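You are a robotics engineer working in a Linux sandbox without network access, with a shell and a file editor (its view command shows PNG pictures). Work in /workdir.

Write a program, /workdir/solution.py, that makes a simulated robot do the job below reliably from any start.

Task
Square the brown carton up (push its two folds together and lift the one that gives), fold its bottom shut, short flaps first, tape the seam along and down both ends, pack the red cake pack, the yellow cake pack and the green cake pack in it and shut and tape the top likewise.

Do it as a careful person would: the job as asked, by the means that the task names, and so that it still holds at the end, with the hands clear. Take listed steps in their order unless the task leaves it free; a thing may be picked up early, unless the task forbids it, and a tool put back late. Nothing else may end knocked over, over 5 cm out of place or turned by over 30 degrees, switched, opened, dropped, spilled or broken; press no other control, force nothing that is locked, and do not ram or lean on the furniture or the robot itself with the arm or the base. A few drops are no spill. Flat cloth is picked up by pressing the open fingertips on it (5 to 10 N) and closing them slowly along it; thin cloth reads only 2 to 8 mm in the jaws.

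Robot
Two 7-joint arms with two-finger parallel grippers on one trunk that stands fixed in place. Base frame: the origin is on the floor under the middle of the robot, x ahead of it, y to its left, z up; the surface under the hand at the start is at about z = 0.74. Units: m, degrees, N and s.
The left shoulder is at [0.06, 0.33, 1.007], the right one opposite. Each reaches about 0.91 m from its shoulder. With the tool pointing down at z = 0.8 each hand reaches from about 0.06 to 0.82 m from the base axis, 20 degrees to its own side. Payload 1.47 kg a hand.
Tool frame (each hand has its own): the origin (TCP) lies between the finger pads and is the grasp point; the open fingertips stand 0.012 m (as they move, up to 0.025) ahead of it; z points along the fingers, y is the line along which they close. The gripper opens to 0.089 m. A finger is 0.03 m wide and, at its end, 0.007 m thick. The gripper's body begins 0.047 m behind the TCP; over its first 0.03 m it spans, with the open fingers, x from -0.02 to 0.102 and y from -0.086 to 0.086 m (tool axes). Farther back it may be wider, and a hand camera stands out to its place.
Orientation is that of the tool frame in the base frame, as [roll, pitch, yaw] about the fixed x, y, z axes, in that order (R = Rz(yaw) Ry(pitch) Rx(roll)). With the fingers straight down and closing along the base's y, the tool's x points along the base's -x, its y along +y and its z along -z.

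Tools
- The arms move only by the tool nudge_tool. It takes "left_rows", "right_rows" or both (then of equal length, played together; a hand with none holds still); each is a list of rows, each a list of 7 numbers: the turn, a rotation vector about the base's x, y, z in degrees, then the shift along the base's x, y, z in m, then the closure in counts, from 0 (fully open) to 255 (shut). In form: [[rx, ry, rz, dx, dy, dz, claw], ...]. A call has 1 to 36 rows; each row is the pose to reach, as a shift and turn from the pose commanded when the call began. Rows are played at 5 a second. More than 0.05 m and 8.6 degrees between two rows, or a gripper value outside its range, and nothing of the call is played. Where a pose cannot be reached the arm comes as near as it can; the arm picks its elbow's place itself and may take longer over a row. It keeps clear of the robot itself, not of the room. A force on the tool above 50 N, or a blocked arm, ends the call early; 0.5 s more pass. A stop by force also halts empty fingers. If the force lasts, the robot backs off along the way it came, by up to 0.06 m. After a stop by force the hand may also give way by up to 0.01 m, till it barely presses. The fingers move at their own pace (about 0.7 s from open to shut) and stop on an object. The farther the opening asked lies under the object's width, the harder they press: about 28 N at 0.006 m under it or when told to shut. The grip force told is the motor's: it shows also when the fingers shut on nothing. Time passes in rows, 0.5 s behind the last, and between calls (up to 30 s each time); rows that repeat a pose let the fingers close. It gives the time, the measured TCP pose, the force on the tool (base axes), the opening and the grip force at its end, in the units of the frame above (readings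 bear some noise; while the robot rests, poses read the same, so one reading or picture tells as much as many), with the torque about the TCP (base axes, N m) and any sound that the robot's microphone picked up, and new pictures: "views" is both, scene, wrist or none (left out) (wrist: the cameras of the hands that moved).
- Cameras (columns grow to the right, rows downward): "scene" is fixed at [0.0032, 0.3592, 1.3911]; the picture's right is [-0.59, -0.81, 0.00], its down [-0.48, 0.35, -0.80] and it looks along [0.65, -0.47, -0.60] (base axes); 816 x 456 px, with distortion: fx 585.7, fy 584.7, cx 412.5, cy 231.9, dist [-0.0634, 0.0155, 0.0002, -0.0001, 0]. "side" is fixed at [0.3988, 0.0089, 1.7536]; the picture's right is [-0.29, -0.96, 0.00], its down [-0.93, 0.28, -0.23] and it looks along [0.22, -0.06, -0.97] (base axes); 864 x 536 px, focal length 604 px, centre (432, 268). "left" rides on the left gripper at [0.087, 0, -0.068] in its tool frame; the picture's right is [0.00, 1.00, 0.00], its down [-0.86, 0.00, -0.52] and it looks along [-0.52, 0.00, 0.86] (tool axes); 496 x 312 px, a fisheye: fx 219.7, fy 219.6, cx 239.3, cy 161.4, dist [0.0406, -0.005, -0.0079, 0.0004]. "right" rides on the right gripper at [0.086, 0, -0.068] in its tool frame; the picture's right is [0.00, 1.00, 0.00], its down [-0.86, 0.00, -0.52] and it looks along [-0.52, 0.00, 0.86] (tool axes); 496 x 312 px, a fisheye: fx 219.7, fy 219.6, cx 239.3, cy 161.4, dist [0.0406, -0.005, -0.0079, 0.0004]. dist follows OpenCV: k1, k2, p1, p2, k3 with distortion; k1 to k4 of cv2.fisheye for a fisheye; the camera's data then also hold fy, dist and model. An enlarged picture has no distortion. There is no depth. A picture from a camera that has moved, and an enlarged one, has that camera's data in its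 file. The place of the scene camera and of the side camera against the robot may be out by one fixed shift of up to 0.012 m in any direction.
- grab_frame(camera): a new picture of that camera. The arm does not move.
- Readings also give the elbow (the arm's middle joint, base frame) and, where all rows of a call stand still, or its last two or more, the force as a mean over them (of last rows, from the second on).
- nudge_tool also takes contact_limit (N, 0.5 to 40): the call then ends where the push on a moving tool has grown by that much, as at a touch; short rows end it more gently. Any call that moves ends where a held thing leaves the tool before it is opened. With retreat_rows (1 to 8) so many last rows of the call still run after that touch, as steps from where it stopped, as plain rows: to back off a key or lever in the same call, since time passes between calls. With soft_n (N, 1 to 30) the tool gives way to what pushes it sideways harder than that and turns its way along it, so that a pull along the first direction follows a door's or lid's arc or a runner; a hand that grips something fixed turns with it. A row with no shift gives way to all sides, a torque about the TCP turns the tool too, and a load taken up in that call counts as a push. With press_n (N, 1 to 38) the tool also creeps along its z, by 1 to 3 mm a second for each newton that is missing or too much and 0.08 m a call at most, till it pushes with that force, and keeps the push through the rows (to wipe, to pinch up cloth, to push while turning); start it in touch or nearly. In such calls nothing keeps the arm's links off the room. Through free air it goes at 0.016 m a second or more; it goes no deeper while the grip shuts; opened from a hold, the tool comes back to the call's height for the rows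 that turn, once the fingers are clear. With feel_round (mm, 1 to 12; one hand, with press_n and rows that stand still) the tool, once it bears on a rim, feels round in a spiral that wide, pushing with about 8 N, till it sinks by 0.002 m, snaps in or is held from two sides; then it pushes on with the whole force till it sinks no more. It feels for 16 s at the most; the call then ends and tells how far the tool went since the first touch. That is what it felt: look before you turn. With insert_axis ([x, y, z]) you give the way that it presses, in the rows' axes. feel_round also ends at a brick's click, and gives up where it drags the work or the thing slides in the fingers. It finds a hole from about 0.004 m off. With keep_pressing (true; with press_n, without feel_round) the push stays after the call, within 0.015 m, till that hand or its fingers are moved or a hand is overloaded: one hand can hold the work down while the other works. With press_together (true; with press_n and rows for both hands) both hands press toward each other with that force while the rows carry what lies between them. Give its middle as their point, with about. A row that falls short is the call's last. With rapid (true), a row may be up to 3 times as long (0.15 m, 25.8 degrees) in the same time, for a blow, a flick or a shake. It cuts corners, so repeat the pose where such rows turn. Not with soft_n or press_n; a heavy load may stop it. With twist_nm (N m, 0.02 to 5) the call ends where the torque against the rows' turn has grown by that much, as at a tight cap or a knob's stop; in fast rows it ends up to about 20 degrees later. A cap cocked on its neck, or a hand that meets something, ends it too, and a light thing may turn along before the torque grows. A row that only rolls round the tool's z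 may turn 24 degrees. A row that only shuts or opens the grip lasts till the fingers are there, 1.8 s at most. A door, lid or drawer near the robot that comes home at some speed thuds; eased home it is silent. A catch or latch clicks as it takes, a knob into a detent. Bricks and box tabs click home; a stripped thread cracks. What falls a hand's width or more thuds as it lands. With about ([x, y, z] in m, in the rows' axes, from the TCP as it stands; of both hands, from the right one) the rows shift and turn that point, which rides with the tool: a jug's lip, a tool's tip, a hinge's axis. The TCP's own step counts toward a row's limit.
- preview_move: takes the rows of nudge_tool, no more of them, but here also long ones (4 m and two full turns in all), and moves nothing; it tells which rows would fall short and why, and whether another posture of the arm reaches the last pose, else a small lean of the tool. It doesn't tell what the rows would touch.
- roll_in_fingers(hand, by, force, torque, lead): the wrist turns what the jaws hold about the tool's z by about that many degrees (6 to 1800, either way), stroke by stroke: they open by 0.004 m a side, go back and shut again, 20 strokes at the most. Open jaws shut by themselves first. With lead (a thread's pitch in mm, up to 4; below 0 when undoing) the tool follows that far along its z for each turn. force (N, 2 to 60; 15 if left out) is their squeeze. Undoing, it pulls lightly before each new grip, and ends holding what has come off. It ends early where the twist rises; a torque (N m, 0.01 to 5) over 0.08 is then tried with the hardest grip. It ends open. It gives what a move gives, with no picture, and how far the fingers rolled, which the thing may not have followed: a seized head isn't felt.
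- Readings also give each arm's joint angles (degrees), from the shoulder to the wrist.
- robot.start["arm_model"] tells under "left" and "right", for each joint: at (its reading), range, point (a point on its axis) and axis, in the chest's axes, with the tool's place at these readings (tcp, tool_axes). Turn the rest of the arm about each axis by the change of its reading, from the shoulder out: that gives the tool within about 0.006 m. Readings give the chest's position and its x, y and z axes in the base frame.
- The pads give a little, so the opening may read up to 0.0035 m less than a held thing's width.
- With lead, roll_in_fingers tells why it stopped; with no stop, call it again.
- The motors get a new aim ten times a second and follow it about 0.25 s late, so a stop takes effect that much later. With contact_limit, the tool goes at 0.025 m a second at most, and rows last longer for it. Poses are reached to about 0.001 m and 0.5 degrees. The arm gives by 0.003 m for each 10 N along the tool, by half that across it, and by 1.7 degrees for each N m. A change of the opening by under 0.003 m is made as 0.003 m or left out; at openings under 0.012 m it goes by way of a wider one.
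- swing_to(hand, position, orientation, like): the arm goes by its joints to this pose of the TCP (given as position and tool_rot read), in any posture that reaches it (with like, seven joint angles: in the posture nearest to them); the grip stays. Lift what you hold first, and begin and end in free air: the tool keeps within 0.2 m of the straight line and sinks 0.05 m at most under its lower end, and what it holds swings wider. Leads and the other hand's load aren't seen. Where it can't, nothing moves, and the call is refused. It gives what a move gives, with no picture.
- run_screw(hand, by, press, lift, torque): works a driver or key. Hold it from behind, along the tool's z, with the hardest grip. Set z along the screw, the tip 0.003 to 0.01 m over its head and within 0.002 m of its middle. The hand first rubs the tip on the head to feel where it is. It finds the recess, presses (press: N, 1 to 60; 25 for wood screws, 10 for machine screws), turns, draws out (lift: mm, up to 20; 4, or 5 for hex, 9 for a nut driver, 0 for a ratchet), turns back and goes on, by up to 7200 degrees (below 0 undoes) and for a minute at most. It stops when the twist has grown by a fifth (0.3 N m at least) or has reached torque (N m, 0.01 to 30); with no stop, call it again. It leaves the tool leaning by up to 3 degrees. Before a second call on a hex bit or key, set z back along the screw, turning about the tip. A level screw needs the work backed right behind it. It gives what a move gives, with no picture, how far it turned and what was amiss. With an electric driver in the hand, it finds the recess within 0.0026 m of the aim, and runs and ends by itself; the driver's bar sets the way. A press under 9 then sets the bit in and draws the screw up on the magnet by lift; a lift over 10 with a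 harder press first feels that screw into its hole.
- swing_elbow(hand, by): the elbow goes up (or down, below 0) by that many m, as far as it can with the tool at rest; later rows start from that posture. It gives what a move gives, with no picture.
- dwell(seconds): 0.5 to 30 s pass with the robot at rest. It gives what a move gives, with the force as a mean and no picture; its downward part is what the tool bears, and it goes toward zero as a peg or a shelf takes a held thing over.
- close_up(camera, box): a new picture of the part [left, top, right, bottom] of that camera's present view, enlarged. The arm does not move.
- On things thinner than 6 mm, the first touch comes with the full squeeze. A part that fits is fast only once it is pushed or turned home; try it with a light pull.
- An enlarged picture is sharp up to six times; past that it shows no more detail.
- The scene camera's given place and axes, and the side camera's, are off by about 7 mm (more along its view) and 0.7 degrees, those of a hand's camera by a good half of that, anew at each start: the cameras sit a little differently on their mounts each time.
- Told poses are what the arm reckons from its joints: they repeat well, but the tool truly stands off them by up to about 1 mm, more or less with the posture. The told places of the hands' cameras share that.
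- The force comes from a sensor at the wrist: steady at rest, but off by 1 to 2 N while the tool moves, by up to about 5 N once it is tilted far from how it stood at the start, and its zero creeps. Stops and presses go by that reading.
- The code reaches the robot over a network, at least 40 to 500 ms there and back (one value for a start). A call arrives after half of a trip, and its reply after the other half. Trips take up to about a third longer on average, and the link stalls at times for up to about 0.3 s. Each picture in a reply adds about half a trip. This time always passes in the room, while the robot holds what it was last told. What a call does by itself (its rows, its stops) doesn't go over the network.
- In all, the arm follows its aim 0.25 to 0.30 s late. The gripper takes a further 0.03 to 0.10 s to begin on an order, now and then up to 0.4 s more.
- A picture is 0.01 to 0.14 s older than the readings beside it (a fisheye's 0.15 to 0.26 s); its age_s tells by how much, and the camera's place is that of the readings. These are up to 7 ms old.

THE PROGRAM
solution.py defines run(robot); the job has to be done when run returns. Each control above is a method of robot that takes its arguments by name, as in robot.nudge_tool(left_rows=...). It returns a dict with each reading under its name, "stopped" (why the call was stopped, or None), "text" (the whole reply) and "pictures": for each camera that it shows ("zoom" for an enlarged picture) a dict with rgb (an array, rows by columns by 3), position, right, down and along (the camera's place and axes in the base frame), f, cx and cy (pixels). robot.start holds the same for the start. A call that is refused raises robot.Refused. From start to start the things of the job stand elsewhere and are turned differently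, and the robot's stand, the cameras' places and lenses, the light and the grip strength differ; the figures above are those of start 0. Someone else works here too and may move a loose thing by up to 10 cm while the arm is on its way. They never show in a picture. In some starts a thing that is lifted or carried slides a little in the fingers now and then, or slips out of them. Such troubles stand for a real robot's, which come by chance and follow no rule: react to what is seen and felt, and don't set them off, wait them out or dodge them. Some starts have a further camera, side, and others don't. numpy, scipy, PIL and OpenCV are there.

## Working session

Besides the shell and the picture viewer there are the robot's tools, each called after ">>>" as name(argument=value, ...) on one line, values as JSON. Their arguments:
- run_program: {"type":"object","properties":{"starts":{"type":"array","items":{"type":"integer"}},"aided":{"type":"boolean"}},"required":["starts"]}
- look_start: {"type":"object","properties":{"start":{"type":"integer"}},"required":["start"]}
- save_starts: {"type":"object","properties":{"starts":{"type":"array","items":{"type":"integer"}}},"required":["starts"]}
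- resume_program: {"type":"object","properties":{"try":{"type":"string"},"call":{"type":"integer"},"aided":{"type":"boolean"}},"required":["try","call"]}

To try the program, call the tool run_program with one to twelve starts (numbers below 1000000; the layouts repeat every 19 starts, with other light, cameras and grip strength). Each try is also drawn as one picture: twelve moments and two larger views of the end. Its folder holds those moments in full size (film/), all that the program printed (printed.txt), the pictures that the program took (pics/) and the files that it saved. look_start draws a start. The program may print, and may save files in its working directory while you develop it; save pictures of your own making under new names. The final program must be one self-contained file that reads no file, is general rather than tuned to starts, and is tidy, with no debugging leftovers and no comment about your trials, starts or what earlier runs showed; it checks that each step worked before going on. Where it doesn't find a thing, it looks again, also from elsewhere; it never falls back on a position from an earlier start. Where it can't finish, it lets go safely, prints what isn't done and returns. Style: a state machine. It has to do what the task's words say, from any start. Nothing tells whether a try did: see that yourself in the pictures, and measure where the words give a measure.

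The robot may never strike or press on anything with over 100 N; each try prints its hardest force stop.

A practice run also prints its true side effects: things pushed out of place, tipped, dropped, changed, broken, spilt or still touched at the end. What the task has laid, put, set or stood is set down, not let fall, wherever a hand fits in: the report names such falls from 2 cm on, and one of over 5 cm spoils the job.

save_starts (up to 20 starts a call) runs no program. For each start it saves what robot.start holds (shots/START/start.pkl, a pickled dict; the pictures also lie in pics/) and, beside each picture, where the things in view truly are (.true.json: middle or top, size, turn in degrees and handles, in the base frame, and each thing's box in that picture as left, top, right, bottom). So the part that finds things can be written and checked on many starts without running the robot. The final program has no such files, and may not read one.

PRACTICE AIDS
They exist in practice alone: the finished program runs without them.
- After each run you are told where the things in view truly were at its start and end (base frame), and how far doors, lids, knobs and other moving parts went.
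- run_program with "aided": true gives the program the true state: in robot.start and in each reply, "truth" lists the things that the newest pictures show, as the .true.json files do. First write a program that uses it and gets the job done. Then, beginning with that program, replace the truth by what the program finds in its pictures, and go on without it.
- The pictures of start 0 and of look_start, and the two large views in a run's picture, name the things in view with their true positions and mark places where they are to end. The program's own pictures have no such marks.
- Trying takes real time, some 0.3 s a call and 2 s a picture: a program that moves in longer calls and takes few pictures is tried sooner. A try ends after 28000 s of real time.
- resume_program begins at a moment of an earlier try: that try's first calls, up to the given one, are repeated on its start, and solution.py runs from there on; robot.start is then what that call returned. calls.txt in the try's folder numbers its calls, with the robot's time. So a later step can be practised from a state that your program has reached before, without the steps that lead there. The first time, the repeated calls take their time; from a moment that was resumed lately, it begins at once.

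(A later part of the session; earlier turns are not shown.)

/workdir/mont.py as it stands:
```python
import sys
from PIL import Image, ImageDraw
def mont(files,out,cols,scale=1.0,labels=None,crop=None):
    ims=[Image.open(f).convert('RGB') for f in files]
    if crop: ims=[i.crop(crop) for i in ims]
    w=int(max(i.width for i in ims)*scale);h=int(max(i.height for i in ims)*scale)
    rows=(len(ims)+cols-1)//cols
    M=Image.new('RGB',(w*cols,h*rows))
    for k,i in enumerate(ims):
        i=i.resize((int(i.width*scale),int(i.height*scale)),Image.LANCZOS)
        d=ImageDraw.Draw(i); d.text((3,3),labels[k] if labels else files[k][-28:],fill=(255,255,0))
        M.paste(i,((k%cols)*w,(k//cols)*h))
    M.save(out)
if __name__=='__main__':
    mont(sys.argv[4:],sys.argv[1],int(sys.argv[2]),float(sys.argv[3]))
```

View /workdir/v/a.png

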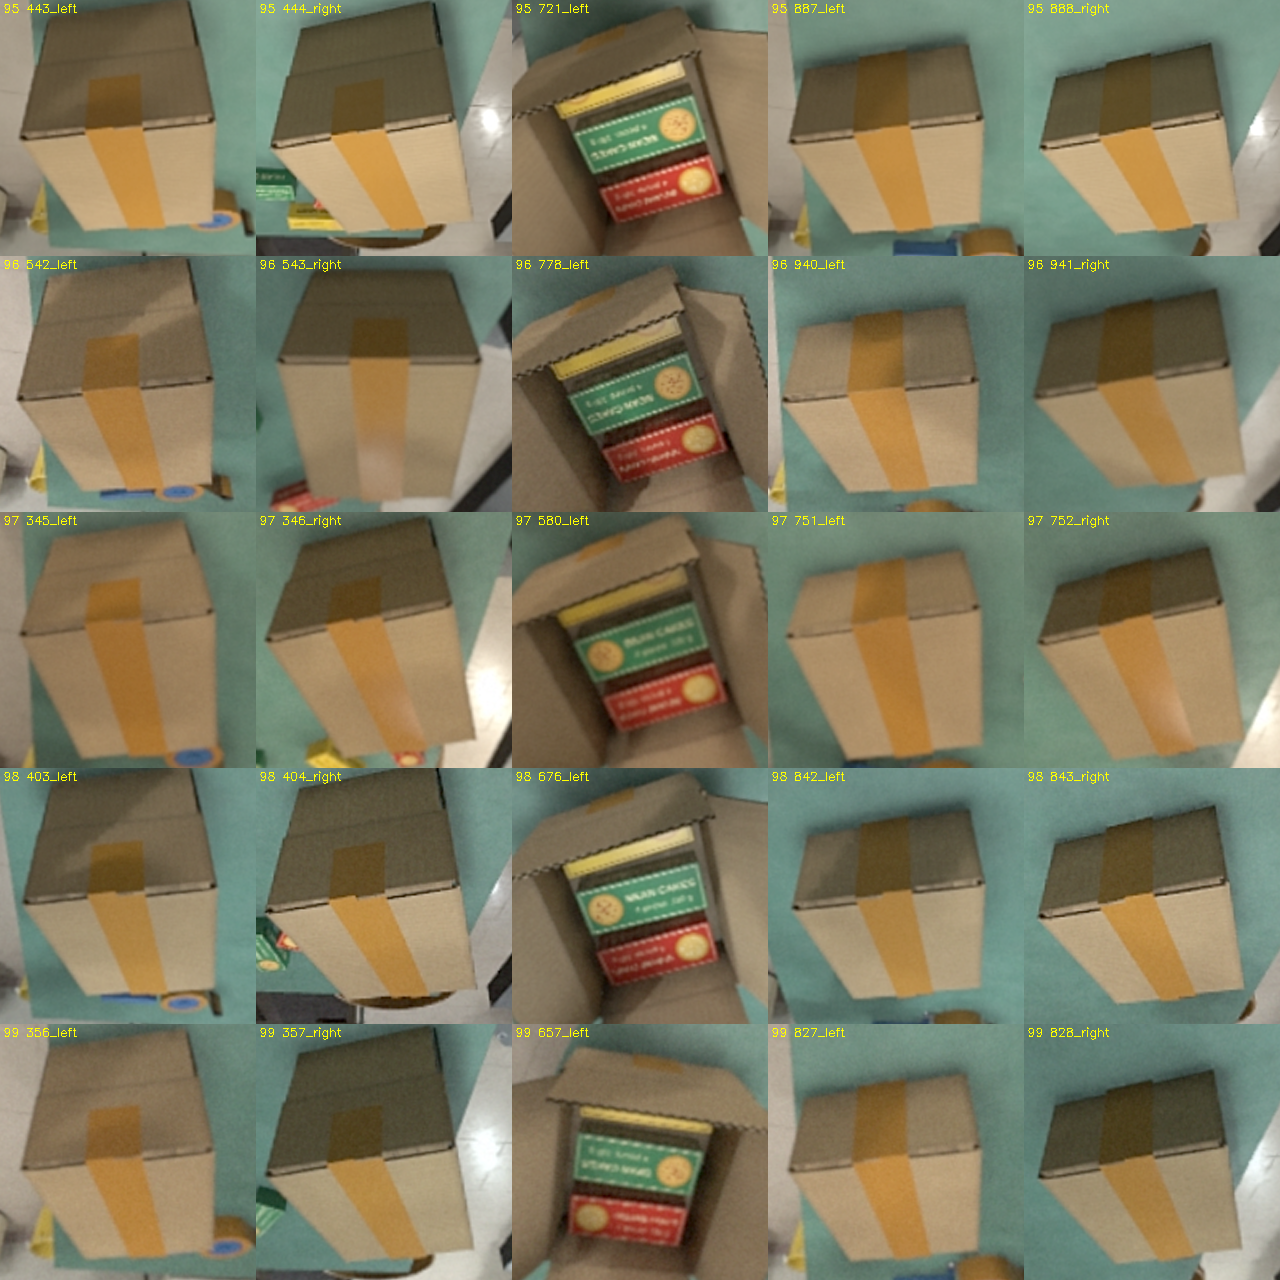

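```bash
cd /workdir && python3 mont.py v/b.png 3 1 runs/064_start90/pics/640_left.png runs/064_start90/pics/645_left.png runs/064_start90/pics/646_right.png; wc -l dev/f_*.py; cat go.py; cat dev/f_dbg.py
```

```text
   110 dev/f_arm.py
   140 dev/f_dbg.py
   608 dev/f_eyes.py
   349 dev/f_hands.py
   146 dev/f_head.py
  1137 dev/f_job.py
  2490 total
#!/usr/bin/env python3
"""go.py [RUN:STATE[:k]] [-sSTATE[:skip]]  -> solution.py with the shim; prints the call to resume from"""
import sys,glob,pickle,zlib,base64,os,py_compile
def load(run):
    out=[]
    with open(glob.glob(f'/workdir/runs/{run}*')[0]+'/dump.pkl','rb') as f:
        while True:
            try: out.append(pickle.load(f))
            except EOFError: return out
if __name__=='__main__':
    s=''.join(open(f'/workdir/dev/f_{f}.py').read() for f in 'head eyes arm hands job dbg'.split());stop={}
    for a in sys.argv[1:]:
        if a.startswith('-s'): n,*k=a[2:].split(':');stop[n]=int(k[0]) if k else 0
        elif a.startswith('-x'): s+=open(f'/workdir/dev/{a[2:]}.py').read()
        else:
            run,state,*k=a.split(':');d=[x for x in load(run) if x['kind']=='state' and x['state']==state][int(k[0]) if k else 0]
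            if len(k)>1: d['state']=k[1]
            s+='SNAP=%r\n'%base64.b64encode(zlib.compress(pickle.dumps(d)));print('resume',os.path.basename(glob.glob(f'/workdir/runs/{run}*')[0]),'call',d['n'])
    open('/workdir/solution.py','w').write(s+f'STOP={stop}\n');py_compile.compile('/workdir/solution.py',doraise=True)


# ======== practice shim
import sys, builtins, pickle, base64, zlib, time, traceback
np.set_printoptions(precision=3, suppress=True, linewidth=200)
_log = open('log.txt', 'w', buffering=1)
_dump = open('dump.pkl', 'wb')
def print(*a): builtins.print(*a, file=_log)
def plain(o):
    if isinstance(o, (Thing, Camera)): return ('@', type(o).__name__, {k: plain(v) for k, v in o.__dict__.items() if k not in ('marks', 'kinds')})
    if isinstance(o, Pose): return ('@', 'Pose', tuple(o))
    if type(o) is dict: return {k: plain(v) for k, v in o.items()}
    if type(o) is list: return [plain(v) for v in o]
    return o
def unplain(o):
    if type(o) is tuple and len(o) == 3 and isinstance(o[0], str) and o[0] == '@':
        if o[1] == 'Pose': return Pose(*o[2])
        c = globals()[o[1]]; x = c.__new__(c); d = unplain(o[2]); x.__dict__.update(d)
        if isinstance(x, Held) and 'side' not in d: x.side, x.rolled, x.hangs, x.width = 1, EYE, False, 2 * x.thing.parts()[0][1][1, 4]
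        if isinstance(x, Held) and len(d['numbers']) == 3: d['numbers'] = np.array([*d['numbers'], 0])
        if isinstance(x, Gun):
            if len(d['numbers']) == 3: d['numbers'] = np.array([*d['numbers'], 0, 0, 0])
            Gun.__init__(x, *d['numbers'][:3]); x.__dict__.update(d)
        elif isinstance(x, Thing): Thing.__init__(x, *d['numbers']); x.__dict__.update(d)
        if isinstance(x, Held): x.marks = x.thing.marks
        if isinstance(x, Pack): x.outline = np.outer(x.size[:2], (-0.5, 0.5))
        return x
    if type(o) is dict: return {k: unplain(v) for k, v in o.items()}
    if type(o) is list: return [unplain(v) for v in o]
    return o
def true_carton(T):
    T = {n.replace('brown carton ', ''): t for n, t in T.items() if 'carton' in n and 'leaf' not in n}
    ang = lambda n: np.radians(T[n]['now'])
    th = [ang(n) for n in ('left wall', 'right wall') if n in T] + [np.pi - ang(n) for n in ('back wall',) if n in T]
    if not th: return ''
    th = th[0]; d = .08 * np.array([np.cos(th), 0, np.sin(th)])
    M = {'brown carton': -d - .0015 * Z, 'back wall': d + .0015 * Z, 'left wall': -.1065 * X, 'right wall': .1065 * X}
    for w, c, n, hy in (('front', M['brown carton'], Z, .0457), ('back', M['back wall'], -Z, .0457), ('left', M['left wall'], np.cross(Y, d / .08), .0417), ('right', M['right wall'], -np.cross(Y, d / .08), .0417)):
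        for e, s in (('bottom', -1), ('top', 1)):
            k = f'{w} {e} flap'
            if k in T: M[k] = c + s * hy * Y + .0407 * (s * Y * np.cos(ang(k)) + n * np.sin(ang(k)))
    ks = [k for k in M if k in T]
    if len(ks) < 3: return ''
    A = np.array([M[k] for k in ks]); B = np.array([T[k]['centre'] for k in ks])
    R = Rotation.align_vectors(B - B.mean(0), A - A.mean(0))[0].as_matrix(); C = B.mean(0) - R @ A.mean(0)
    O = C - R @ (d * X)
    return 'C%s O%s yaw %.1f up %s tilt %.1f th %.1f ' % (C, O[:2], bearing(R[:, 0]), R[2].round(0), np.degrees(np.arccos(min(1, np.abs(R[2]).max()))), np.degrees(th)) + ' '.join(''.join(x[0] for x in n.split()[:2]) + '=%.0f' % T[n]['now'] for n in sorted(T) if 'flap' in n and abs(T[n]['now']) > .5)
class Spy:
    def __init__(s, robot, n): s.r, s.n, s.start, s.Refused, s.truth, s.t = robot, n, dict(robot.start), robot.Refused, {}, 0
    def __getattr__(s, name):
        def call(**k):
            try: r = getattr(s.r, name)(**k)
            except s.Refused as e:
                print(f'      refused {name} {k.get("hand")}: {str(e)[:150]}'); raise
            s.n += 1; s.t = r.get('time_s', s.t)
            s.truth.update({t['name']: t for t in r.get('truth') or []})
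            extra = ' '.join(f'{a}={str(v)[:160]}' for a, v in r.items() if v and (a in ('stopped', 'heard') or 'reach' in a))
            if name == 'nudge_tool' or extra:
                print(f'      [{s.n}] {name[:5]} t={s.t:.0f}', *(f"{h[0].upper()}{np.array(r[h + '_position'])} F{np.round(r[h + '_force'], 1)} w{r[h + '_width']:.4f} g{r[h + '_finger_force']:.0f}" for h in HANDS if h + '_rows' in k or k.get('hand') == h), extra)
            if name == 'grab_frame': s.pic[k['camera']] = s.n
            return r
        return call
    pic = {}
class Halt(BaseException): pass
def tell(t): return f'{getattr(t, "colour", type(t).__name__)}{t.numbers.round(4) if len(t.numbers) < 4 else t.numbers[:2].round(4)}{"" if len(t.numbers) < 4 else t.numbers[2:].round(3 if isinstance(t, Gun) else 1)} q{t.quality:.2f}/{t.seen}'
def snapshot(job):
    return plain({k: v for k, v in job.__dict__.items() if k != 'hands' and not callable(v)}), plain({k: getattr(job.hands, k) for k in ('aim', 'load')})
def run(robot):
    snap = pickle.loads(zlib.decompress(base64.b64decode(SNAP))) if 'SNAP' in globals() else None
    spy = Spy(robot, snap['n'] if snap else 0)
    if snap: spy.start.update(snap['model'])
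    model = {k: spy.start[k] for k in ('arm_model', 'chest axes', 'chest position')}
    job = Job(spy); stops = dict(globals().get('STOP', {}))
    if snap:
        job.__dict__.update(unplain(snap['job'][0])); job.hands.__dict__.update(unplain(snap['job'][1]))
        job.hands.table = job.table
        same = {t.name: t for t in (job.carton, job.gun, *job.packs)}
        if job.held: job.held.thing = same[job.held.thing.name]
        if job.slipped: job.slipped = same[job.slipped.name]
    def put(**k): pickle.dump(k, _dump); _dump.flush()
    def state(name):
        f = getattr(job, name)
        def g():
            print(f'== {name} call {spy.n} t={spy.t:.0f} cpu={time.process_time():.0f}')
            put(kind='state', state=name, n=spy.n, model=model, job=snapshot(job), joints={h: job.hands.joints(h) for h in HANDS})
            if name in stops:
                stops[name] -= 1
                if stops[name] < 0: raise Halt
            try: return f()
            except (Trouble, robot.Refused): raise
            except Exception:
                print('BUG', traceback.format_exc()[-1500:]); raise
        setattr(job, name, g)
    for name in STATES: state(name)
    views, sight, plan, pair, feel = job.views, job.sight, job.hands.plan, job.hands.pair, job.feel
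    def v(*h):
        spy.truth = {}; V = views(*h)
        put(kind='views', n={x: spy.pic[x] for x in h}, balls=np.vstack([job.hands.balls(x) for x in HANDS]), job=snapshot(job), truth=spy.truth, pictures={x: {k: a for k, a in w.picture.items() if k != 'rgb'} for x, w in zip(h, V)})
        if spy.truth: print('   true', [spy.pic[x] for x in h], true_carton(spy.truth), *(f"{n.split()[0]}{t['centre']}{t['yaw']:.0f}" + (f"/{t['tilt']}" if t.get('tilt') else '') for n, t in spy.truth.items() if 'pack' in n or 'gun' in n))
        return V
    def u(V, thing, *a, **k):
        r = sight(V, thing, *a, **k)
        if thing is job.carton or r.found() or sys._getframe(1).f_code.co_name != 'notice': print('   fit', tell(r))
        return r
    def fl():
        feel(); print('   feel', job.held.numbers.round(4), f'q{job.held.quality:.2f}/{job.held.seen}')
    job.feel = fl
    shown = job.tape_shown
    def ts(V):
        r = shown(V); print('taped', r.astype(int)); return r
    job.tape_shown = ts
    fetch = job.fetch_gun
    def fg():
        print('   fallen', tell(job.gun)); return fetch()
    job.fetch_gun = fg
    if 'EXTRA' in globals(): EXTRA(job, spy)
    def show(h, w):
        if len(w.poses) > 1: print('    plan', h, w.option, w.margins.round(1), w.postures[0].round(0))
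    def p(h, *a, **k):
        w = plan(h, *a, **k); show(h, w); return w
    def pr(*a):
        c = pair(*a)
        for h in c: show(h, c[h])
        return c
    swing = job.hands.swing
    def sw(h, q, *a, **k):
        H = job.hands; q0 = H.joints(h); t0 = spy.t; B = H.arms[h].balls(np.linspace(q0, q, 30), H.aim[h].claw, H.load[h])
        gaps = (distance(B[..., :3], job.room()) - B[..., 3]).min(), ball_gap(B, H.balls(OTHER[h])).min()
        try: swing(h, q, *a, **k)
        finally:
            off = np.abs(H.joints(h) - q).max()
            if off > 3 or min(gaps) < .015 or 'SWINGS' in globals(): print(f'      [{spy.n}] swing {h} {q0.round(0)} -> {q.round(0)} {spy.t - t0:.1f}s gaps {gaps[0]:.3f} {gaps[1]:.3f}', f'GOT {H.joints(h).round(0)}' * int(off > 3))
    job.hands.swing = sw
    job.views, job.sight, job.hands.plan, job.hands.pair = v, u, p, pr
    try: job.run(*([snap['state']] if snap else []))
    except Halt: pass
    except Exception: print(traceback.format_exc()[-1500:])
    print(f'== end call {spy.n} t={spy.t:.0f} cpu={time.process_time():.0f}', *map(tell, [*job.loose(), job.leaflet]), *(c.numbers for c in job.cameras.values()), dict(job.count))
    put(kind='state', state='end', n=spy.n, model=model, job=snapshot(job))
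STATES = 'survey make_room bring_carton square true_up turn_over fold_short fold_long take_gun tape return_gun check_tape spread_flaps check_packs push_pack pack recover take_stock straighten find_gun topple_gun fetch_gun find_pack'.split()
```

View /workdir/v/b.png

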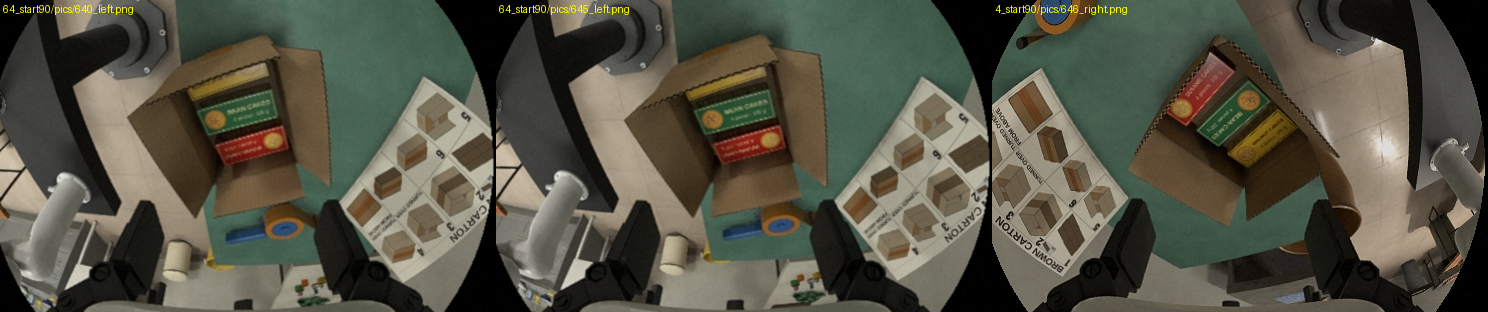

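```bash
cd /workdir && sed -n 1,420p dev/f_job.py
```

```text
# ---------------------------------------------------------------------------------------------- the job

def flap_pose(carton, flap, angle, R, claw, face=1, aside=0.0, radius=0.062):
    """The pose with the fingertips on a flap's outer (1) or inner face (-1), when it is folded in by that angle."""
    hinge, inward = carton.hinge(flap)
    up, normal = Z * cos(angle) + inward * sin(angle), face * (Z * sin(angle) - inward * cos(angle))
    return tips_on(hinge + aside * carton.level_axes()[0] + radius * up + normal * BOARD / 2, normal, R, claw)


def footprints(places, length, width):
    """Points all over a rectangle (from and to, along its own x and y), for each place x, y, yaw of it."""
    u, v = (a.ravel() for a in np.meshgrid(np.linspace(*length, 7), np.linspace(*width, 5)))
    x, y, yaw = np.asarray(places, float).T[..., None]
    return np.stack([x + u * cos(yaw) - v * sin(yaw), y + u * sin(yaw) + v * cos(yaw), TABLE + 0.01 + 0 * (x + u)], -1)


class Seam:
    """The way of the gun's roller: up the right wall of a shut carton, along its top and down its left wall.

    A station on it is how far ahead of the top's middle the roller is, how high over it, and the gun's rake."""
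    WALL, TAIL, FORCE = LENGTH / 2 + BOARD + Gun.ROLLER_RADIUS, 0.052, 6.5

    def __init__(self, carton, gun, first_rake):
        self.gun, self.ahead = gun, -carton.level_axes()[0]
        self.top = carton.middle() + (LONG_HINGE + BOARD / 2) * Z
        self.up = [(-self.WALL, z, first_rake) for z in (-self.TAIL, -0.005)]
        self.over = [(s, Gun.ROLLER_RADIUS, np.interp(s, [-0.104, 0.104], [first_rake, 43]))
                     for s in (-0.104, -0.07, -0.035, 0.01, 0.06, 0.104)]
        self.down = [(self.WALL, z, 43) for z in (-0.009, -self.TAIL)]

    def point(self, s, z):
        return self.top + s * self.ahead + z * Z

    def pose(self, station, ahead=0.0, up=0.0):
        """The pose of the hand that has the roller at a station, or that far off it."""
        s, z, rake = station
        axes = np.column_stack([-self.ahead * cos(rake) - Z * sin(rake), Z * cos(rake) - self.ahead * sin(rake),
                                np.cross(Z, self.ahead)])
        return self.gun.hand_for(axes, self.point(s + ahead, z + up) - axes @ Gun.ROLLER)

    def give(self, station, inward):
        """How far the roller yields to one newton, most of it by twisting the wrist."""
        lever = np.cross(self.point(*station[:2]) - self.pose(station).p, inward)
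        return 0.0003 + 0.03 * lever @ lever

    def route(self):
        return [self.pose(self.up[0], -0.05, 0.01), self.pose(self.up[0], -0.02),
                *map(self.pose, self.up + self.over + self.down),
                self.pose(self.down[1], 0.02, 0.04), self.pose(self.down[1], 0.025, 0.1)]


class Job:
    """The state machine. Each state does one step, checks it, and names the next state."""
    TRIES, VISITS = 4, 25
    DIP = 62  # how steeply the gun hangs from its handle's end
    SLAB = box([0.5, 0, TABLE / 2], EYE, [1.6, 2.4, TABLE])
    NOWHERE = (-3, 0, -90)

    def __init__(self, robot):
        self.hands = Hands(robot)
        self.cameras = {h: Camera() for h in HANDS}
        self.carton = Carton(False, False, *self.NOWHERE, 2, give=(0, 0))
        self.packs = [Pack(colour, *self.NOWHERE) for colour in PACKS]
        self.gun, self.leaflet, self.table = Gun(*self.NOWHERE), Leaflet(*self.NOWHERE), None
        self.held = None  # what a hand carries
        self.slipped = None  # what has left the jaws and has yet to be seen to
        self.home = None  # the pose from which the last thing was taken
        self.former = []  # the carton as it was before a turn that may have failed
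        self.packed = {}  # for each colour in the carton, how far to the right of the middle that pack lies
        self.flawed = []  # the ends on which tape is not seen all along its way, even after more strips
        self.ends_taped, self.count = 0, collections.Counter()

    def run(self, state='survey'):
        visits, troubles = collections.Counter(), collections.Counter()
        while state != 'done':
            visits[state] += 1
            if visits[state] > self.VISITS or max(troubles.values(), default=0) >= self.TRIES:
                self.give_up()
                break
            try:
                state = getattr(self, state)()
            except Exception as trouble:  # a failed check, a refused call, or a reckoning that broke down
                print(f'{state}: {trouble}')
                troubles[state, self.ends_taped, len(self.packed)] += 1
                self.hands.effort = 1 + max(troubles.values()) // 2
                state = 'survey' if state == 'survey' else 'recover'
        self.report()

    def report(self):
        """Tell what is not done."""
        steps = {'squaring the carton up': self.carton.numbers[3] > 80,
                 'shutting and taping its bottom': self.ends_taped,
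                 **{f'packing the {pack.name}': pack.colour in self.packed for pack in self.packs},
                 'shutting and taping its top': self.ends_taped == 2,
                 **{f'taping its {end} without a gap': False for end in self.flawed},
                 'putting down what is held': not self.held, 'seeing to what has slipped': not self.slipped}
        left = ', '.join(step for step, done in steps.items() if not done)
        print(f'Not done: {left}.' if left else 'The carton is packed, and taped at both ends.')

    # ------------------------------------------------------------------------------------------ after a trouble

    def withdraw(self):
        """Lift both hands clear. Jaws that have closed on what they are not to carry let go of it first."""
        hands, ways = self.hands, {}
        clear = corners(self.carton.bulk())[:, 2].max() + 0.05
        if self.held and not self.gripping():
            self.slipped, self.held.tool = self.held.thing, hands.pose(self.held.hand)
            self.unload(*self.held.pose())
        for hand in HANDS:
            if hands.squeezes(hand) and not len(hands.load[hand]):
                hands.grip(hand, claw_for(hands.width(hand) + 0.02))
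            balls, aim = hands.balls(hand), hands.aim[hand]
            rise = clear - (balls[:, 2] - balls[:, 3]).min()
            if rise > 0:
                ways[hand] = [shifted(aim, z * Z - 0.015 * aim.R[:, 2]) for z in (0, rise)]
        if ways:
            with contextlib.suppress(Trouble):
                hands.move(0.06, **ways)

    def recover(self):
        """Draw back, and put down what is held."""
        self.withdraw()
        if self.held:
            self.put_back()
        return 'find_gun' if self.slipped is self.gun else 'find_pack' if self.slipped else 'take_stock'

    def find_pack(self):
        self.look(self.carton, tilts=(0, 8))
        self.look(self.slipped, any_shape=True)
        self.note_pack(self.slipped)
        self.slipped = None
        return 'take_stock'

    def find_gun(self):
        """Look from several sides how the gun lies after a fall, and whether it is back in its place."""
        gun, views = self.gun, []
        inward = unit((self.hands.arms['right'].shoulder - gun.middle()) * [1, 1, 0])
        sides = ((50, 80), (110, 130), (165, 195), (-70, -100), (0, 25))
        for (farthest, away), bearings in itertools.product(((0.6, 0.42), (0.45, 0.5)), sides):
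            target = gun.middle() + inward * shortfall(farthest, self.reach('right', gun.middle()))
            with contextlib.suppress(NoWay):
                self.watch(away, (0, 15, 30), right=(target, bearings))
                views += self.views('right')
                if len(views) >= 3 and (sighting := gun.fallen(views, self.others(gun))):
                    break
        else:
            raise Trouble('the tape gun is not to be seen')
        gun.become(sighting)
        self.notice(views, gun)
        (axes, origin), (home_axes, home) = gun.pose(), self.home
        if np.linalg.norm(origin - home) > 0.022 or Rotation.from_matrix(axes.T @ home_axes).magnitude() > 0.25:
            on_rim = abs(axes[2, 2]) < 0.35 and (origin + axes @ Gun.ROLL)[2] < TABLE + 0.07
            return 'topple_gun' if on_rim and self.count['topples'] < 3 else 'fetch_gun'
        gun.become(Gun(*gun.numbers[:3]))
        self.slipped = None
        return 'take_stock'

    def topple_gun(self):
        """Tip over a gun that stands on its roll with a rising stroke: onto its side plate, if there is room there."""
        hands, gun, (axes, origin) = self.hands, self.gun, self.gun.pose()
        hub, out = origin + axes @ Gun.ROLL, -unit(axes[:, 2] * [1, 1, 0])
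        landing = hub + 0.1 * out - 0.02 * Z
        if min(inside(landing, self.table), distance(landing, self.others(gun))) < 0.035:
            out = -out

        def push(facing, tilt):
            R = frame(lean(heading(facing), tilt), heading(facing))
            stroke = (-0.065, 0.1), (-0.065, 0), (-0.045, 0.005), (0.005, 0.043), (0.035, 0.05), (0.035, 0.1)
            return [Pose(hub + s * out + z * Z - R[:, 2] * fingertip(255), R, 255) for s, z in stroke]

        self.count['topples'] += 1
        way = hands.plan('right', itertools.product(range(0, 360, 30), (0, -15, 15, -30, 30)), push, self.room(gun),
                         [gun.bulk()] * 6)
        self.approach(right=way)
        hands.move(0.05, touch=8, right=way.poses[1:])
        return 'find_gun'

    def fetch_gun(self):
        """Bring the fallen gun back to its place: level if it can be had so, else hanging from its handle's end.

        If it cannot be had either way, it is first slid round."""
        hands, gun, (axes, origin) = self.hands, self.gun, self.gun.pose()
        if axes[2, 2] > cos(30) and self.gun_grasps():
            self.pick_up(self.firm_grip(), self.gun_grasps()[0], 255)
            self.put_back()
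            return 'find_gun'
        roll = 90 * np.rint(bearing([axes[2, 2], -axes[2, 1]]) / 90)
        slope = -np.degrees(np.arcsin(axes[2, 0]))
        dips = np.linspace(slope, max(slope, self.DIP), 5)

        def grip(pitch, side):
            return Held(gun, 'right', Gun.HANDLE - 0.038 * X, pitch + slope, side, roll, True)

        def take(*how):
            arc = grip(*how).arc(axes, origin, dips, 50)
            return [shifted(arc[0], 0.1 * Z), shifted(arc[0], 0.05 * Z), *arc, shifted(arc[-1], 0.08 * Z)]

        options = list(itertools.product((-25, -10, 5, 15, 30, 40), (-1, 1)))
        takes = hands.plans('right', options, take, self.room(gun), seeds=40)
        lays = hands.plans('right', options, lambda *how: self.way_down(grip(*how).pivoted(dips[-1] - slope), self.DIP),
                           self.room(gun), seeds=40)
        pairs = [(one, other) for one in takes for other in lays if one.option == other.option]
        if not pairs:
            hub = (origin + axes @ Gun.ROLL) * [1, 1, 0] + (TABLE + 0.056) * Z
            home = footprints([(*self.home[1][:2], bearing(self.home[0][:, 0]))], *gun.outline)
            slid = self.slide(gun, lambda body: np.linalg.norm(body - home, axis=-1).mean(1), hub,
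                              (-70, -35, 0, 35, 70), 9, 130)
            require(slid, 'the tape gun can neither be taken nor slid', NoWay)
            return 'find_gun'
        way = max(pairs, key=lambda pair: pair[0].score + pair[1].score)[0]
        self.pick_up(grip(*way.option), way, 255)
        self.held = self.held.pivoted(dips[-1] - slope)
        self.feel()
        self.put_back()
        return 'find_gun'

    def take_stock(self):
        """See what shape the carton is in, and go on from there."""
        self.look(self.carton, any_shape=True)
        carton, self.former = self.carton, []
        angle, short, long = carton.numbers[3], carton.numbers[4:6].min(), carton.numbers[6:].min()
        if not carton.standing:
            if angle < 10:
                self.carton = Carton(False, False, *carton.numbers[:3], 2, give=(0, 0))
                return 'make_room'
            return 'turn_over' if carton.is_shut() else 'square' if angle < 60 else 'true_up'
        unpacked = carton.other_end_shut and len(self.packed) < len(self.packs)
        if carton.is_shut() and not unpacked:
            return 'check_tape'
        if self.astray():
            return 'straighten'
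        return 'spread_flaps' if unpacked else 'fold_short' if short < 45 else 'fold_long' if long < 25 else 'take_gun'

    def straighten(self):
        """Set the standing carton back on its spot."""
        carton = self.carton
        self.carry(Carton(True, carton.other_end_shut, *self.work_spot(), carton.numbers[3], carton.numbers[4:]), 0)
        return 'take_stock'

    def give_up(self):
        """Let go safely."""
        for step in (self.withdraw, self.put_back, self.withdraw):
            try:
                if self.held or step == self.withdraw:
                    step()
            except Exception as trouble:
                print(f'letting go: {trouble}')

    # ------------------------------------------------------------------------------------------ looking

    def loose(self):
        return [thing for thing in (self.carton, *self.packs, self.gun) if not (self.held and self.held.thing is thing)]

    def others(self, *but):
        """The boxes of all that stands on the table."""
        return [b for thing in (*self.loose(), self.leaflet) if thing not in but for b in thing.bulk()]

    def room(self, *but):
        """The boxes for the arms to keep clear of."""
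        return [self.SLAB, *self.others(*but, *self.contents())]

    def park(self, hand):
        """Move an arm out of the other's way."""
        def aside(x, y, facing):
            return [Pose(np.array([x, y if hand == 'left' else -y, TABLE + 0.28]), frame(-Z, heading(facing)), 0)]

        way = self.hands.plan(hand, itertools.product((0.35, 0.45), (0.36, 0.45), range(0, 360, 45)), aside,
                              self.room(), beside=[self.hands.balls(OTHER[hand])])
        self.hands.travel(hand, way, self.room())

    def approach(self, **ways):
        """Bring the hands to where their ways begin, one after the other. An arm that is in the way steps aside."""
        def gap(hand):
            swept = ways[hand].balls[:1] if OTHER[hand] in ways else ways[hand].balls
            return ball_gap(np.vstack(swept), self.hands.balls(OTHER[hand])).min()

        order = sorted(ways, key=gap, reverse=True)
        if gap(order[0]) < 0.02:
            self.park(OTHER[order[0]])
        for hand in order:
            self.hands.travel(hand, ways[hand], self.room())

    def watch(self, away=0.38, tilts=(10, 20), **sights):
        """Bring hands' cameras to look at points, each from one of some bearings, counted round its own side."""
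        def plans(hand, target, bearings):
            def make(round_by, tilt):
                out = heading(round_by if hand == 'left' else -round_by)
                R = frame(lean(out, tilt), out)
                return [Pose(target - R @ [0.087 - away * sin(19), 0, away * cos(19) - 0.068], R, 0)]

            ways = self.hands.plans(hand, itertools.product(bearings, tilts), make, self.room())
            require(ways, f'the {hand} hand cannot get to look there', NoWay)
            return ways

        ways = {hand: plans(hand, *sight) for hand, sight in sights.items()}
        best = {hand: ways[hand][0] for hand in ways}
        self.approach(**(self.hands.pair(ways['left'], ways['right']) if len(ways) == 2 else best))

    def views(self, *hands):
        self.hands.wait(0.5)
        balls = np.vstack([self.hands.balls(h) for h in HANDS])
        return [View(self.hands.call('grab_frame', camera=h)['pictures'][h], self.cameras[h], balls) for h in hands]

    def sight(self, views, thing, reach=0.15, shapes=()):
        """The thing as these views show it best, in its own shape or one of the others."""
        fits = [locate(shape, views, self.others(thing), self.table, reach) for shape in (thing, *shapes)]
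        return max(fits, key=Thing.merit)

    def doubt(self, views, thing, sighting, margin):
        """Take a sighting back to the thing's known place, unless it fits better than there by this margin."""
        nearby = copy.copy(thing)
        nearby.spread = np.array([0.002, 0.002, 1, *thing.spread[3:]])
        adjust([nearby], views, self.others(thing), (6, 3, 3))
        if sighting.quality < nearby.quality + margin:
            sighting.numbers, sighting.quality, sighting.seen = nearby.numbers, nearby.quality, nearby.seen
        return sighting

    def notice(self, views, but):
        """Note if things other than that one are plainly somewhere else."""
        for thing in self.loose():
            if thing not in (but, self.slipped, *self.contents()):
                sighting = self.sight(views, thing)
                if sighting.found() and sighting.quality > 0.7 and sighting.apart_from(thing):
                    if self.doubt(views, thing, sighting, 0.25).apart_from(thing):
                        thing.become(sighting)

    def look(self, thing, hands=HANDS, bearings=(90, 120, 150), tilts=(10, 20), any_shape=False):
        """Find where a thing is now, if need be from other sides."""
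        for round_by, away, reach in ((bearings, 0.38, 0.15), ((40, 60, 175), 0.44, 9.0), ((100, 135), 0.52, 9.0)):
            try:
                self.watch(away, tilts, **{hand: (thing.middle(), round_by) for hand in hands})
            except NoWay:
                continue
            views = self.views(*hands)
            self.notice(views, thing)
            shapes = thing.shapes() + self.former * (thing is self.carton) if any_shape else ()
            sighting = self.sight(views, thing, reach, shapes)
            if sighting.found():
                thing.become(sighting)
                return views
        raise Trouble(f'the {thing.name} is not to be seen')

    def confirm(self, thing, *hands):
        """Make sure that a thing is still where it was when the hands set out."""
        views = self.views(*hands)
        sighting = self.doubt(views, thing, self.sight(views, thing), 0.1)
        if sighting.found() and sighting.apart_from(thing):
            thing.become(sighting)
            raise Trouble(f'the {thing.name} has moved')
        require(sighting.seen < 25 or sighting.quality > 0.35, f'the {thing.name} is not where it was')

    def survey(self):
        """Look over the table from all sides, find the things, and learn how the cameras sit on the hands."""
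        views, further = self.views(*HANDS), 0.08 * self.count['surveys']
        self.count['surveys'] += 1
        for bearings, left, right in (((80, 100), 0.12, -0.3), ((10, 30), 0.05, -0.35), ((-80, -100), 0.2, -0.5)):
            x = 0.55 + further * (bearings[0] != 10)
            self.watch(0.45, (0, 8), left=(np.array([x, left, TABLE]), bearings),
                       right=(np.array([x, right, TABLE]), bearings))
            views += self.views(*HANDS)
        self.table = self.hands.table = Plan(views).table()
        for thing in (*self.loose(), self.leaflet):
            thing.become(self.sight(views, thing, 9.0))
        adjust(self.loose(), views, self.leaflet.bulk(), (8, 5, 3, 3), list(self.cameras.values()))
        adjust([self.leaflet], views, self.others(self.leaflet))
        require(all(thing.found() for thing in self.loose()), 'not all things are found')
        return 'make_room'

    # ------------------------------------------------------------------------------------------ holding

    def gripping(self):
        hands, held = self.hands, self.held
        return hands.squeezes(held.hand) and abs(hands.width(held.hand) - held.width) < 0.005

    def unload(self, axes, origin):
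        """Note that the held thing has left the hand in this pose."""
        self.held.thing.numbers = np.array([*origin[:2], bearing(axes[:, 0]), *0 * self.held.thing.numbers[3:]])
        self.hands.load[self.held.hand], self.held = (), None

    def pick_up(self, held, way, claw):
        """Go down round a thing along the first three poses of a way, close the jaws, and lift it along the rest."""
        hands, hand, thing = self.hands, held.hand, held.thing
        self.approach(**{hand: way})
        self.confirm(thing, hand)
        hands.move(0.08, **{hand: way.poses[1:2]})
        require(not hands.move(0.03, touch=6, **{hand: way.poses[2:3]}),
                f'the fingers do not go down round the {thing.name}')
        hands.grip(hand, claw)
        require(abs(hands.width(hand) - held.width) < 0.005, f'the {thing.name} is not between the jaws')
        self.held, hands.load[hand] = held, held.balls()
        if thing is not self.slipped:
            self.home = thing.pose()
        hands.move(0.06, **{hand: [pose._replace(claw=claw) for pose in way.poses[3:]]})
        require(self.gripping(), f'the {thing.name} has left the jaws')

    def feel(self):
        """See how the held thing sits in the jaws."""
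        hands, held = self.hands, self.held
        require(self.gripping(), f'the {held.thing.name} has left the jaws')
        with hands.laden(held.hand, ()):
            views = self.views(held.hand)
        held.tool, held.squeezed = hands.pose(held.hand), hands.width(held.hand)
        held.become(held.as_shown(*views))
        hands.load[held.hand] = held.balls()

    def way_down(self, held, dip):
        """For the hanging gun: onto its nose, and drawn out till it lies in its place or leans so as to tip there."""
        axes, origin = self.home
        tilted = axes @ turn(X, -50 * abs(held.rolled[2, 1]))
        axes, origin = tilted, origin + (axes - tilted) @ Gun.ROLL
        origin = origin + (TABLE - corners(placed([b for _, b in held.parts()], axes, origin))[:, 2].min()) * Z
        arc = held.arc(axes, origin, np.linspace(dip, 1, 7), 255)
        return [shifted(arc[0], 0.07 * Z), *arc]

    def put_back(self):
        """Set the held thing down where it was taken from."""
        hands, held, (axes, origin) = self.hands, self.held, self.home
        hand, claw = held.hand, hands.aim[held.hand].claw
```

```bash
cd /workdir && sed -n 420,560p dev/f_job.py
```

```text
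        hand, claw = held.hand, hands.aim[held.hand].claw

        def level():
            return [held.hand_for(axes, origin, claw, z) for z in (0.045, 0.015, 0)]

        for _ in range(3):
            with hands.laden(hand, ()):
                ways = hands.plans(hand, [()], (lambda: self.way_down(held, self.DIP)) if held.hangs else level,
                                   self.room(), seeds=80)
            self.approach(**{hand: hands.handiest(hand, ways, hands.joints(hand), self.room())})
            pivot = held.numbers[2]
            self.feel()
            if abs(held.numbers[2] - pivot) < 12:
                break
        if held.hangs:
            nose = held.pose()[0][:, 0] @ (axes @ [[1, 0], [0, 0], [0, -1]])
            down = [pose._replace(R=hands.aim[hand].R) for pose in self.way_down(held, bearing(nose))]
            hands.move(0.05, touch=15, **{hand: down})
            require(hands.aim[hand].p[2] < TABLE + 0.09, 'the tape gun does not lie down')
        else:
            hands.move(0.06, **{hand: level()[1:2]})
            require(hands.shift(hand, -0.027 * Z, 0.02, touch=3), f'the table is not felt under the {held.thing.name}')
        self.unload(axes, origin)
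        hands.grip(hand, claw_for(held.width + (0.05 if held.hangs else 0.025)))
        hands.shift(hand, 0.1 * Z)

    # ------------------------------------------------------------------------------------------ making room

    def reach(self, hand, points):
        return np.linalg.norm((points - self.hands.arms[hand].shoulder)[..., :2], axis=-1)

    def hand_at(self, thing):
        return 'left' if self.reach('left', thing.middle()) < self.reach('right', thing.middle()) + 0.07 else 'right'

    def work_spot(self, pack_weight=10):
        """Where the carton is to stand: near to both shoulders, turned so that the gun can run along its seam."""
        places = np.array(list(itertools.product(np.arange(0.4, 0.72, 0.01), np.arange(-0.32, 0, 0.01), (-65, -72))))
        base = footprints(places, (-0.11, 0.11), (-0.085, 0.085))
        around = footprints(places, (-0.15, 0.15), (-0.13, 0.13))
        packs = [pack.bulk()[0] for pack in self.packs if pack.colour not in self.packed]
        cost = (np.hypot(places[:, 0] - 0.5, 0.8 * (places[:, 1] + 0.13)) + 0.001 * np.abs(places[:, 2] + 72)
                + 20 * shortfall(inside(base, self.table).min(1), -0.005)
                + 3 * shortfall(0.675, self.reach('left', base.mean(1)))
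                + 5 * shortfall(distance(around, self.others(self.carton, *self.packs)).min(1), 0.05)
                + pack_weight * shortfall(distance(around, packs).min(1), 0.015))
        return places[cost.argmin()]

    def astray(self):
        """Whether the standing carton is off its spot. The more trouble there has been, the less is allowed."""
        x, y, yaw = (self.carton.numbers[:3] - self.work_spot()) * min(self.hands.effort, 2)
        return np.hypot(x, y) > 0.036 or abs(yaw) > 10

    def drag(self, hand, thing, point, goal, force, claw):
        """Set the fingertips on a point of a thing and slide it to a new x, y and yaw."""
        hands, origin = self.hands, thing.pose()[1] * [1, 1, 0]

        def make(facing, tilt):
            R, poses = frame(lean(heading(facing), tilt), heading(facing)), []
            for f, z in ((0, 0.07), (0, 0.006), (0.33, 0), (0.67, 0), (1, 0), (1, 0.07)):
                spin = turn(Z, f * (goal[2] - thing.numbers[2]))
                at = origin + f * ([*goal[:2], 0] - origin) + spin @ (point - origin)
                poses.append(tips_on(at + z * Z, Z, spin @ R, claw))
            return poses

        options = itertools.product(range(0, 360, 30), (0, -15, 15, -30, 30, -45, 45))
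        way = hands.plan(hand, options, make, self.room(thing))
        self.approach(**{hand: way})
        self.confirm(thing, hand)
        zero = hands.force(hand)
        hands.move(0.03, touch=5, **{hand: way.poses[1:2]})
        hands.press(hand, -Z, force, zero)
        down = hands.aim[hand].p - way.poses[1].p + 0.006 * Z
        require(down[2] < 0.012, f'the {thing.name} stands higher than it seemed')
        stuck = hands.move(0.03, touch=15, **{hand: [shifted(pose, down) for pose in way.poses[2:5]]})
        require(not stuck, f'the {thing.name} does not slide')
        hands.move(0.1, **{hand: way.poses[5:]})
        thing.numbers = np.array([*goal, *thing.numbers[3:]])

    def slide(self, thing, amiss, point, turns=(0,), force=3.5, claw=200):
        """Slide a thing to the nearest free place at which nothing is amiss with its footprint. Tell if there was one.

        On its way it had better not brush a pack, and may not touch anything else."""
        shifts = np.array(list(itertools.product(np.arange(-20, 16) * 0.013, np.arange(-20, 24) * 0.013, turns)))
        bodies = np.array([footprints(thing.numbers[:3] + f * shifts, *thing.outline) for f in np.linspace(0, 1, 8)])
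        cost = (np.hypot(*shifts.T[:2]) + 6 * amiss(bodies[-1])
                + 20 * shortfall(inside(bodies[-1], self.table).min(1), 0.02))
        for weight, others in ((8, self.others(thing)), (100, self.others(thing, *self.packs))):
            gaps = distance(bodies, others).min(2)
            cost += weight * shortfall(gaps.min(0), np.minimum(gaps[0], 0.008)) + 2 * shortfall(gaps[-1], 0.03)
        best = sorted(cost.reshape(-1, len(turns)).argmin(0) * len(turns) + np.arange(len(turns)), key=cost.__getitem__)
        for shift, hand in itertools.product(shifts[best], (self.hand_at(thing), OTHER[self.hand_at(thing)])):
            with contextlib.suppress(NoWay):
                if shift.any():
                    self.drag(hand, thing, point, thing.numbers[:3] + shift, force, claw)
                return shift.any()
        return False

    def slide_pack(self, pack, amiss):
        if slid := self.slide(pack, amiss, pack.middle() + Z * pack.size[2] / 2):
            self.count['slides'] += 1
            self.look(pack, [self.hand_at(pack)])
        return slid

    def make_room(self):
        """Clear the packs off the spot where the carton is to stand, the leftmost first and far enough for the rest."""
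        x, y, yaw = self.work_spot(pack_weight=1)
        zone = [box([x, y, TABLE], turn(Z, yaw), [0.30, 0.26, 0.1])]
        in_way = [pack for pack in self.packs
                  if distance(corners(pack.bulk()), zone).min() < 0.005 and self.count['slides'] < 4]
        for behind, pack in reversed([*enumerate(sorted(in_way, key=lambda pack: pack.numbers[1]))]):
            if self.slide_pack(pack, lambda body: shortfall(distance(body, zone).min(1), 0.03 + 0.08 * behind)
                               + 0.4 * shortfall(0.62, self.reach('left', body.mean(1)))):
                return 'make_room'
        return 'bring_carton'

    def bring_carton(self):
        """Slide the flat carton to where both hands can get at its folds."""
        carton, spot = self.carton, self.work_spot()
        now = carton.numbers[:3]
        grid = itertools.product(np.arange(0.38, 0.68, 0.015), np.arange(-0.26, 0.05, 0.015), range(-110, -64, 5))
        places = np.array([now, *grid])
        sheet = footprints(places, (-0.105, 0.265), (-0.127, 0.127))
        folds = footprints(places, (-0.15, 0.32), (-0.04, 0.04))
        halfway = footprints((places + now) / 2, (-0.105, 0.265), (-0.127, 0.127))
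        others = self.others(carton)
        cost = (0.3 * np.linalg.norm(places[:, :2] - spot[:2], axis=1) + 0.001 * np.abs(places[:, 2] + 85)
                + 5 * shortfall(inside(folds, self.table).min(1), 0.01)
                + 3 * shortfall(inside(sheet, self.table).min(1), -0.03)
                + 3 * shortfall(0.58, self.reach('left', folds[:, 14]))
                + 3 * shortfall(0.58, self.reach('right', folds[:, 20]))
                + 3 * shortfall(distance(sheet, others).min(1), 0.015)
                + 3 * shortfall(distance(folds, others).min(1), 0.015)
                + 2 * shortfall(distance(halfway, others).min(1), 0.004))
        if cost[0] < cost.min() + 0.04 or self.count['drags'] >= 3:
            return 'square'
        self.count['drags'] += 1
        self.drag('right', carton, carton.middle() * [1, 1, 0] + (TABLE + 0.012) * Z, places[cost.argmin()], 6, 0)
        self.look(carton)
        return 'bring_carton'

    # ------------------------------------------------------------------------------------------ squaring up
```

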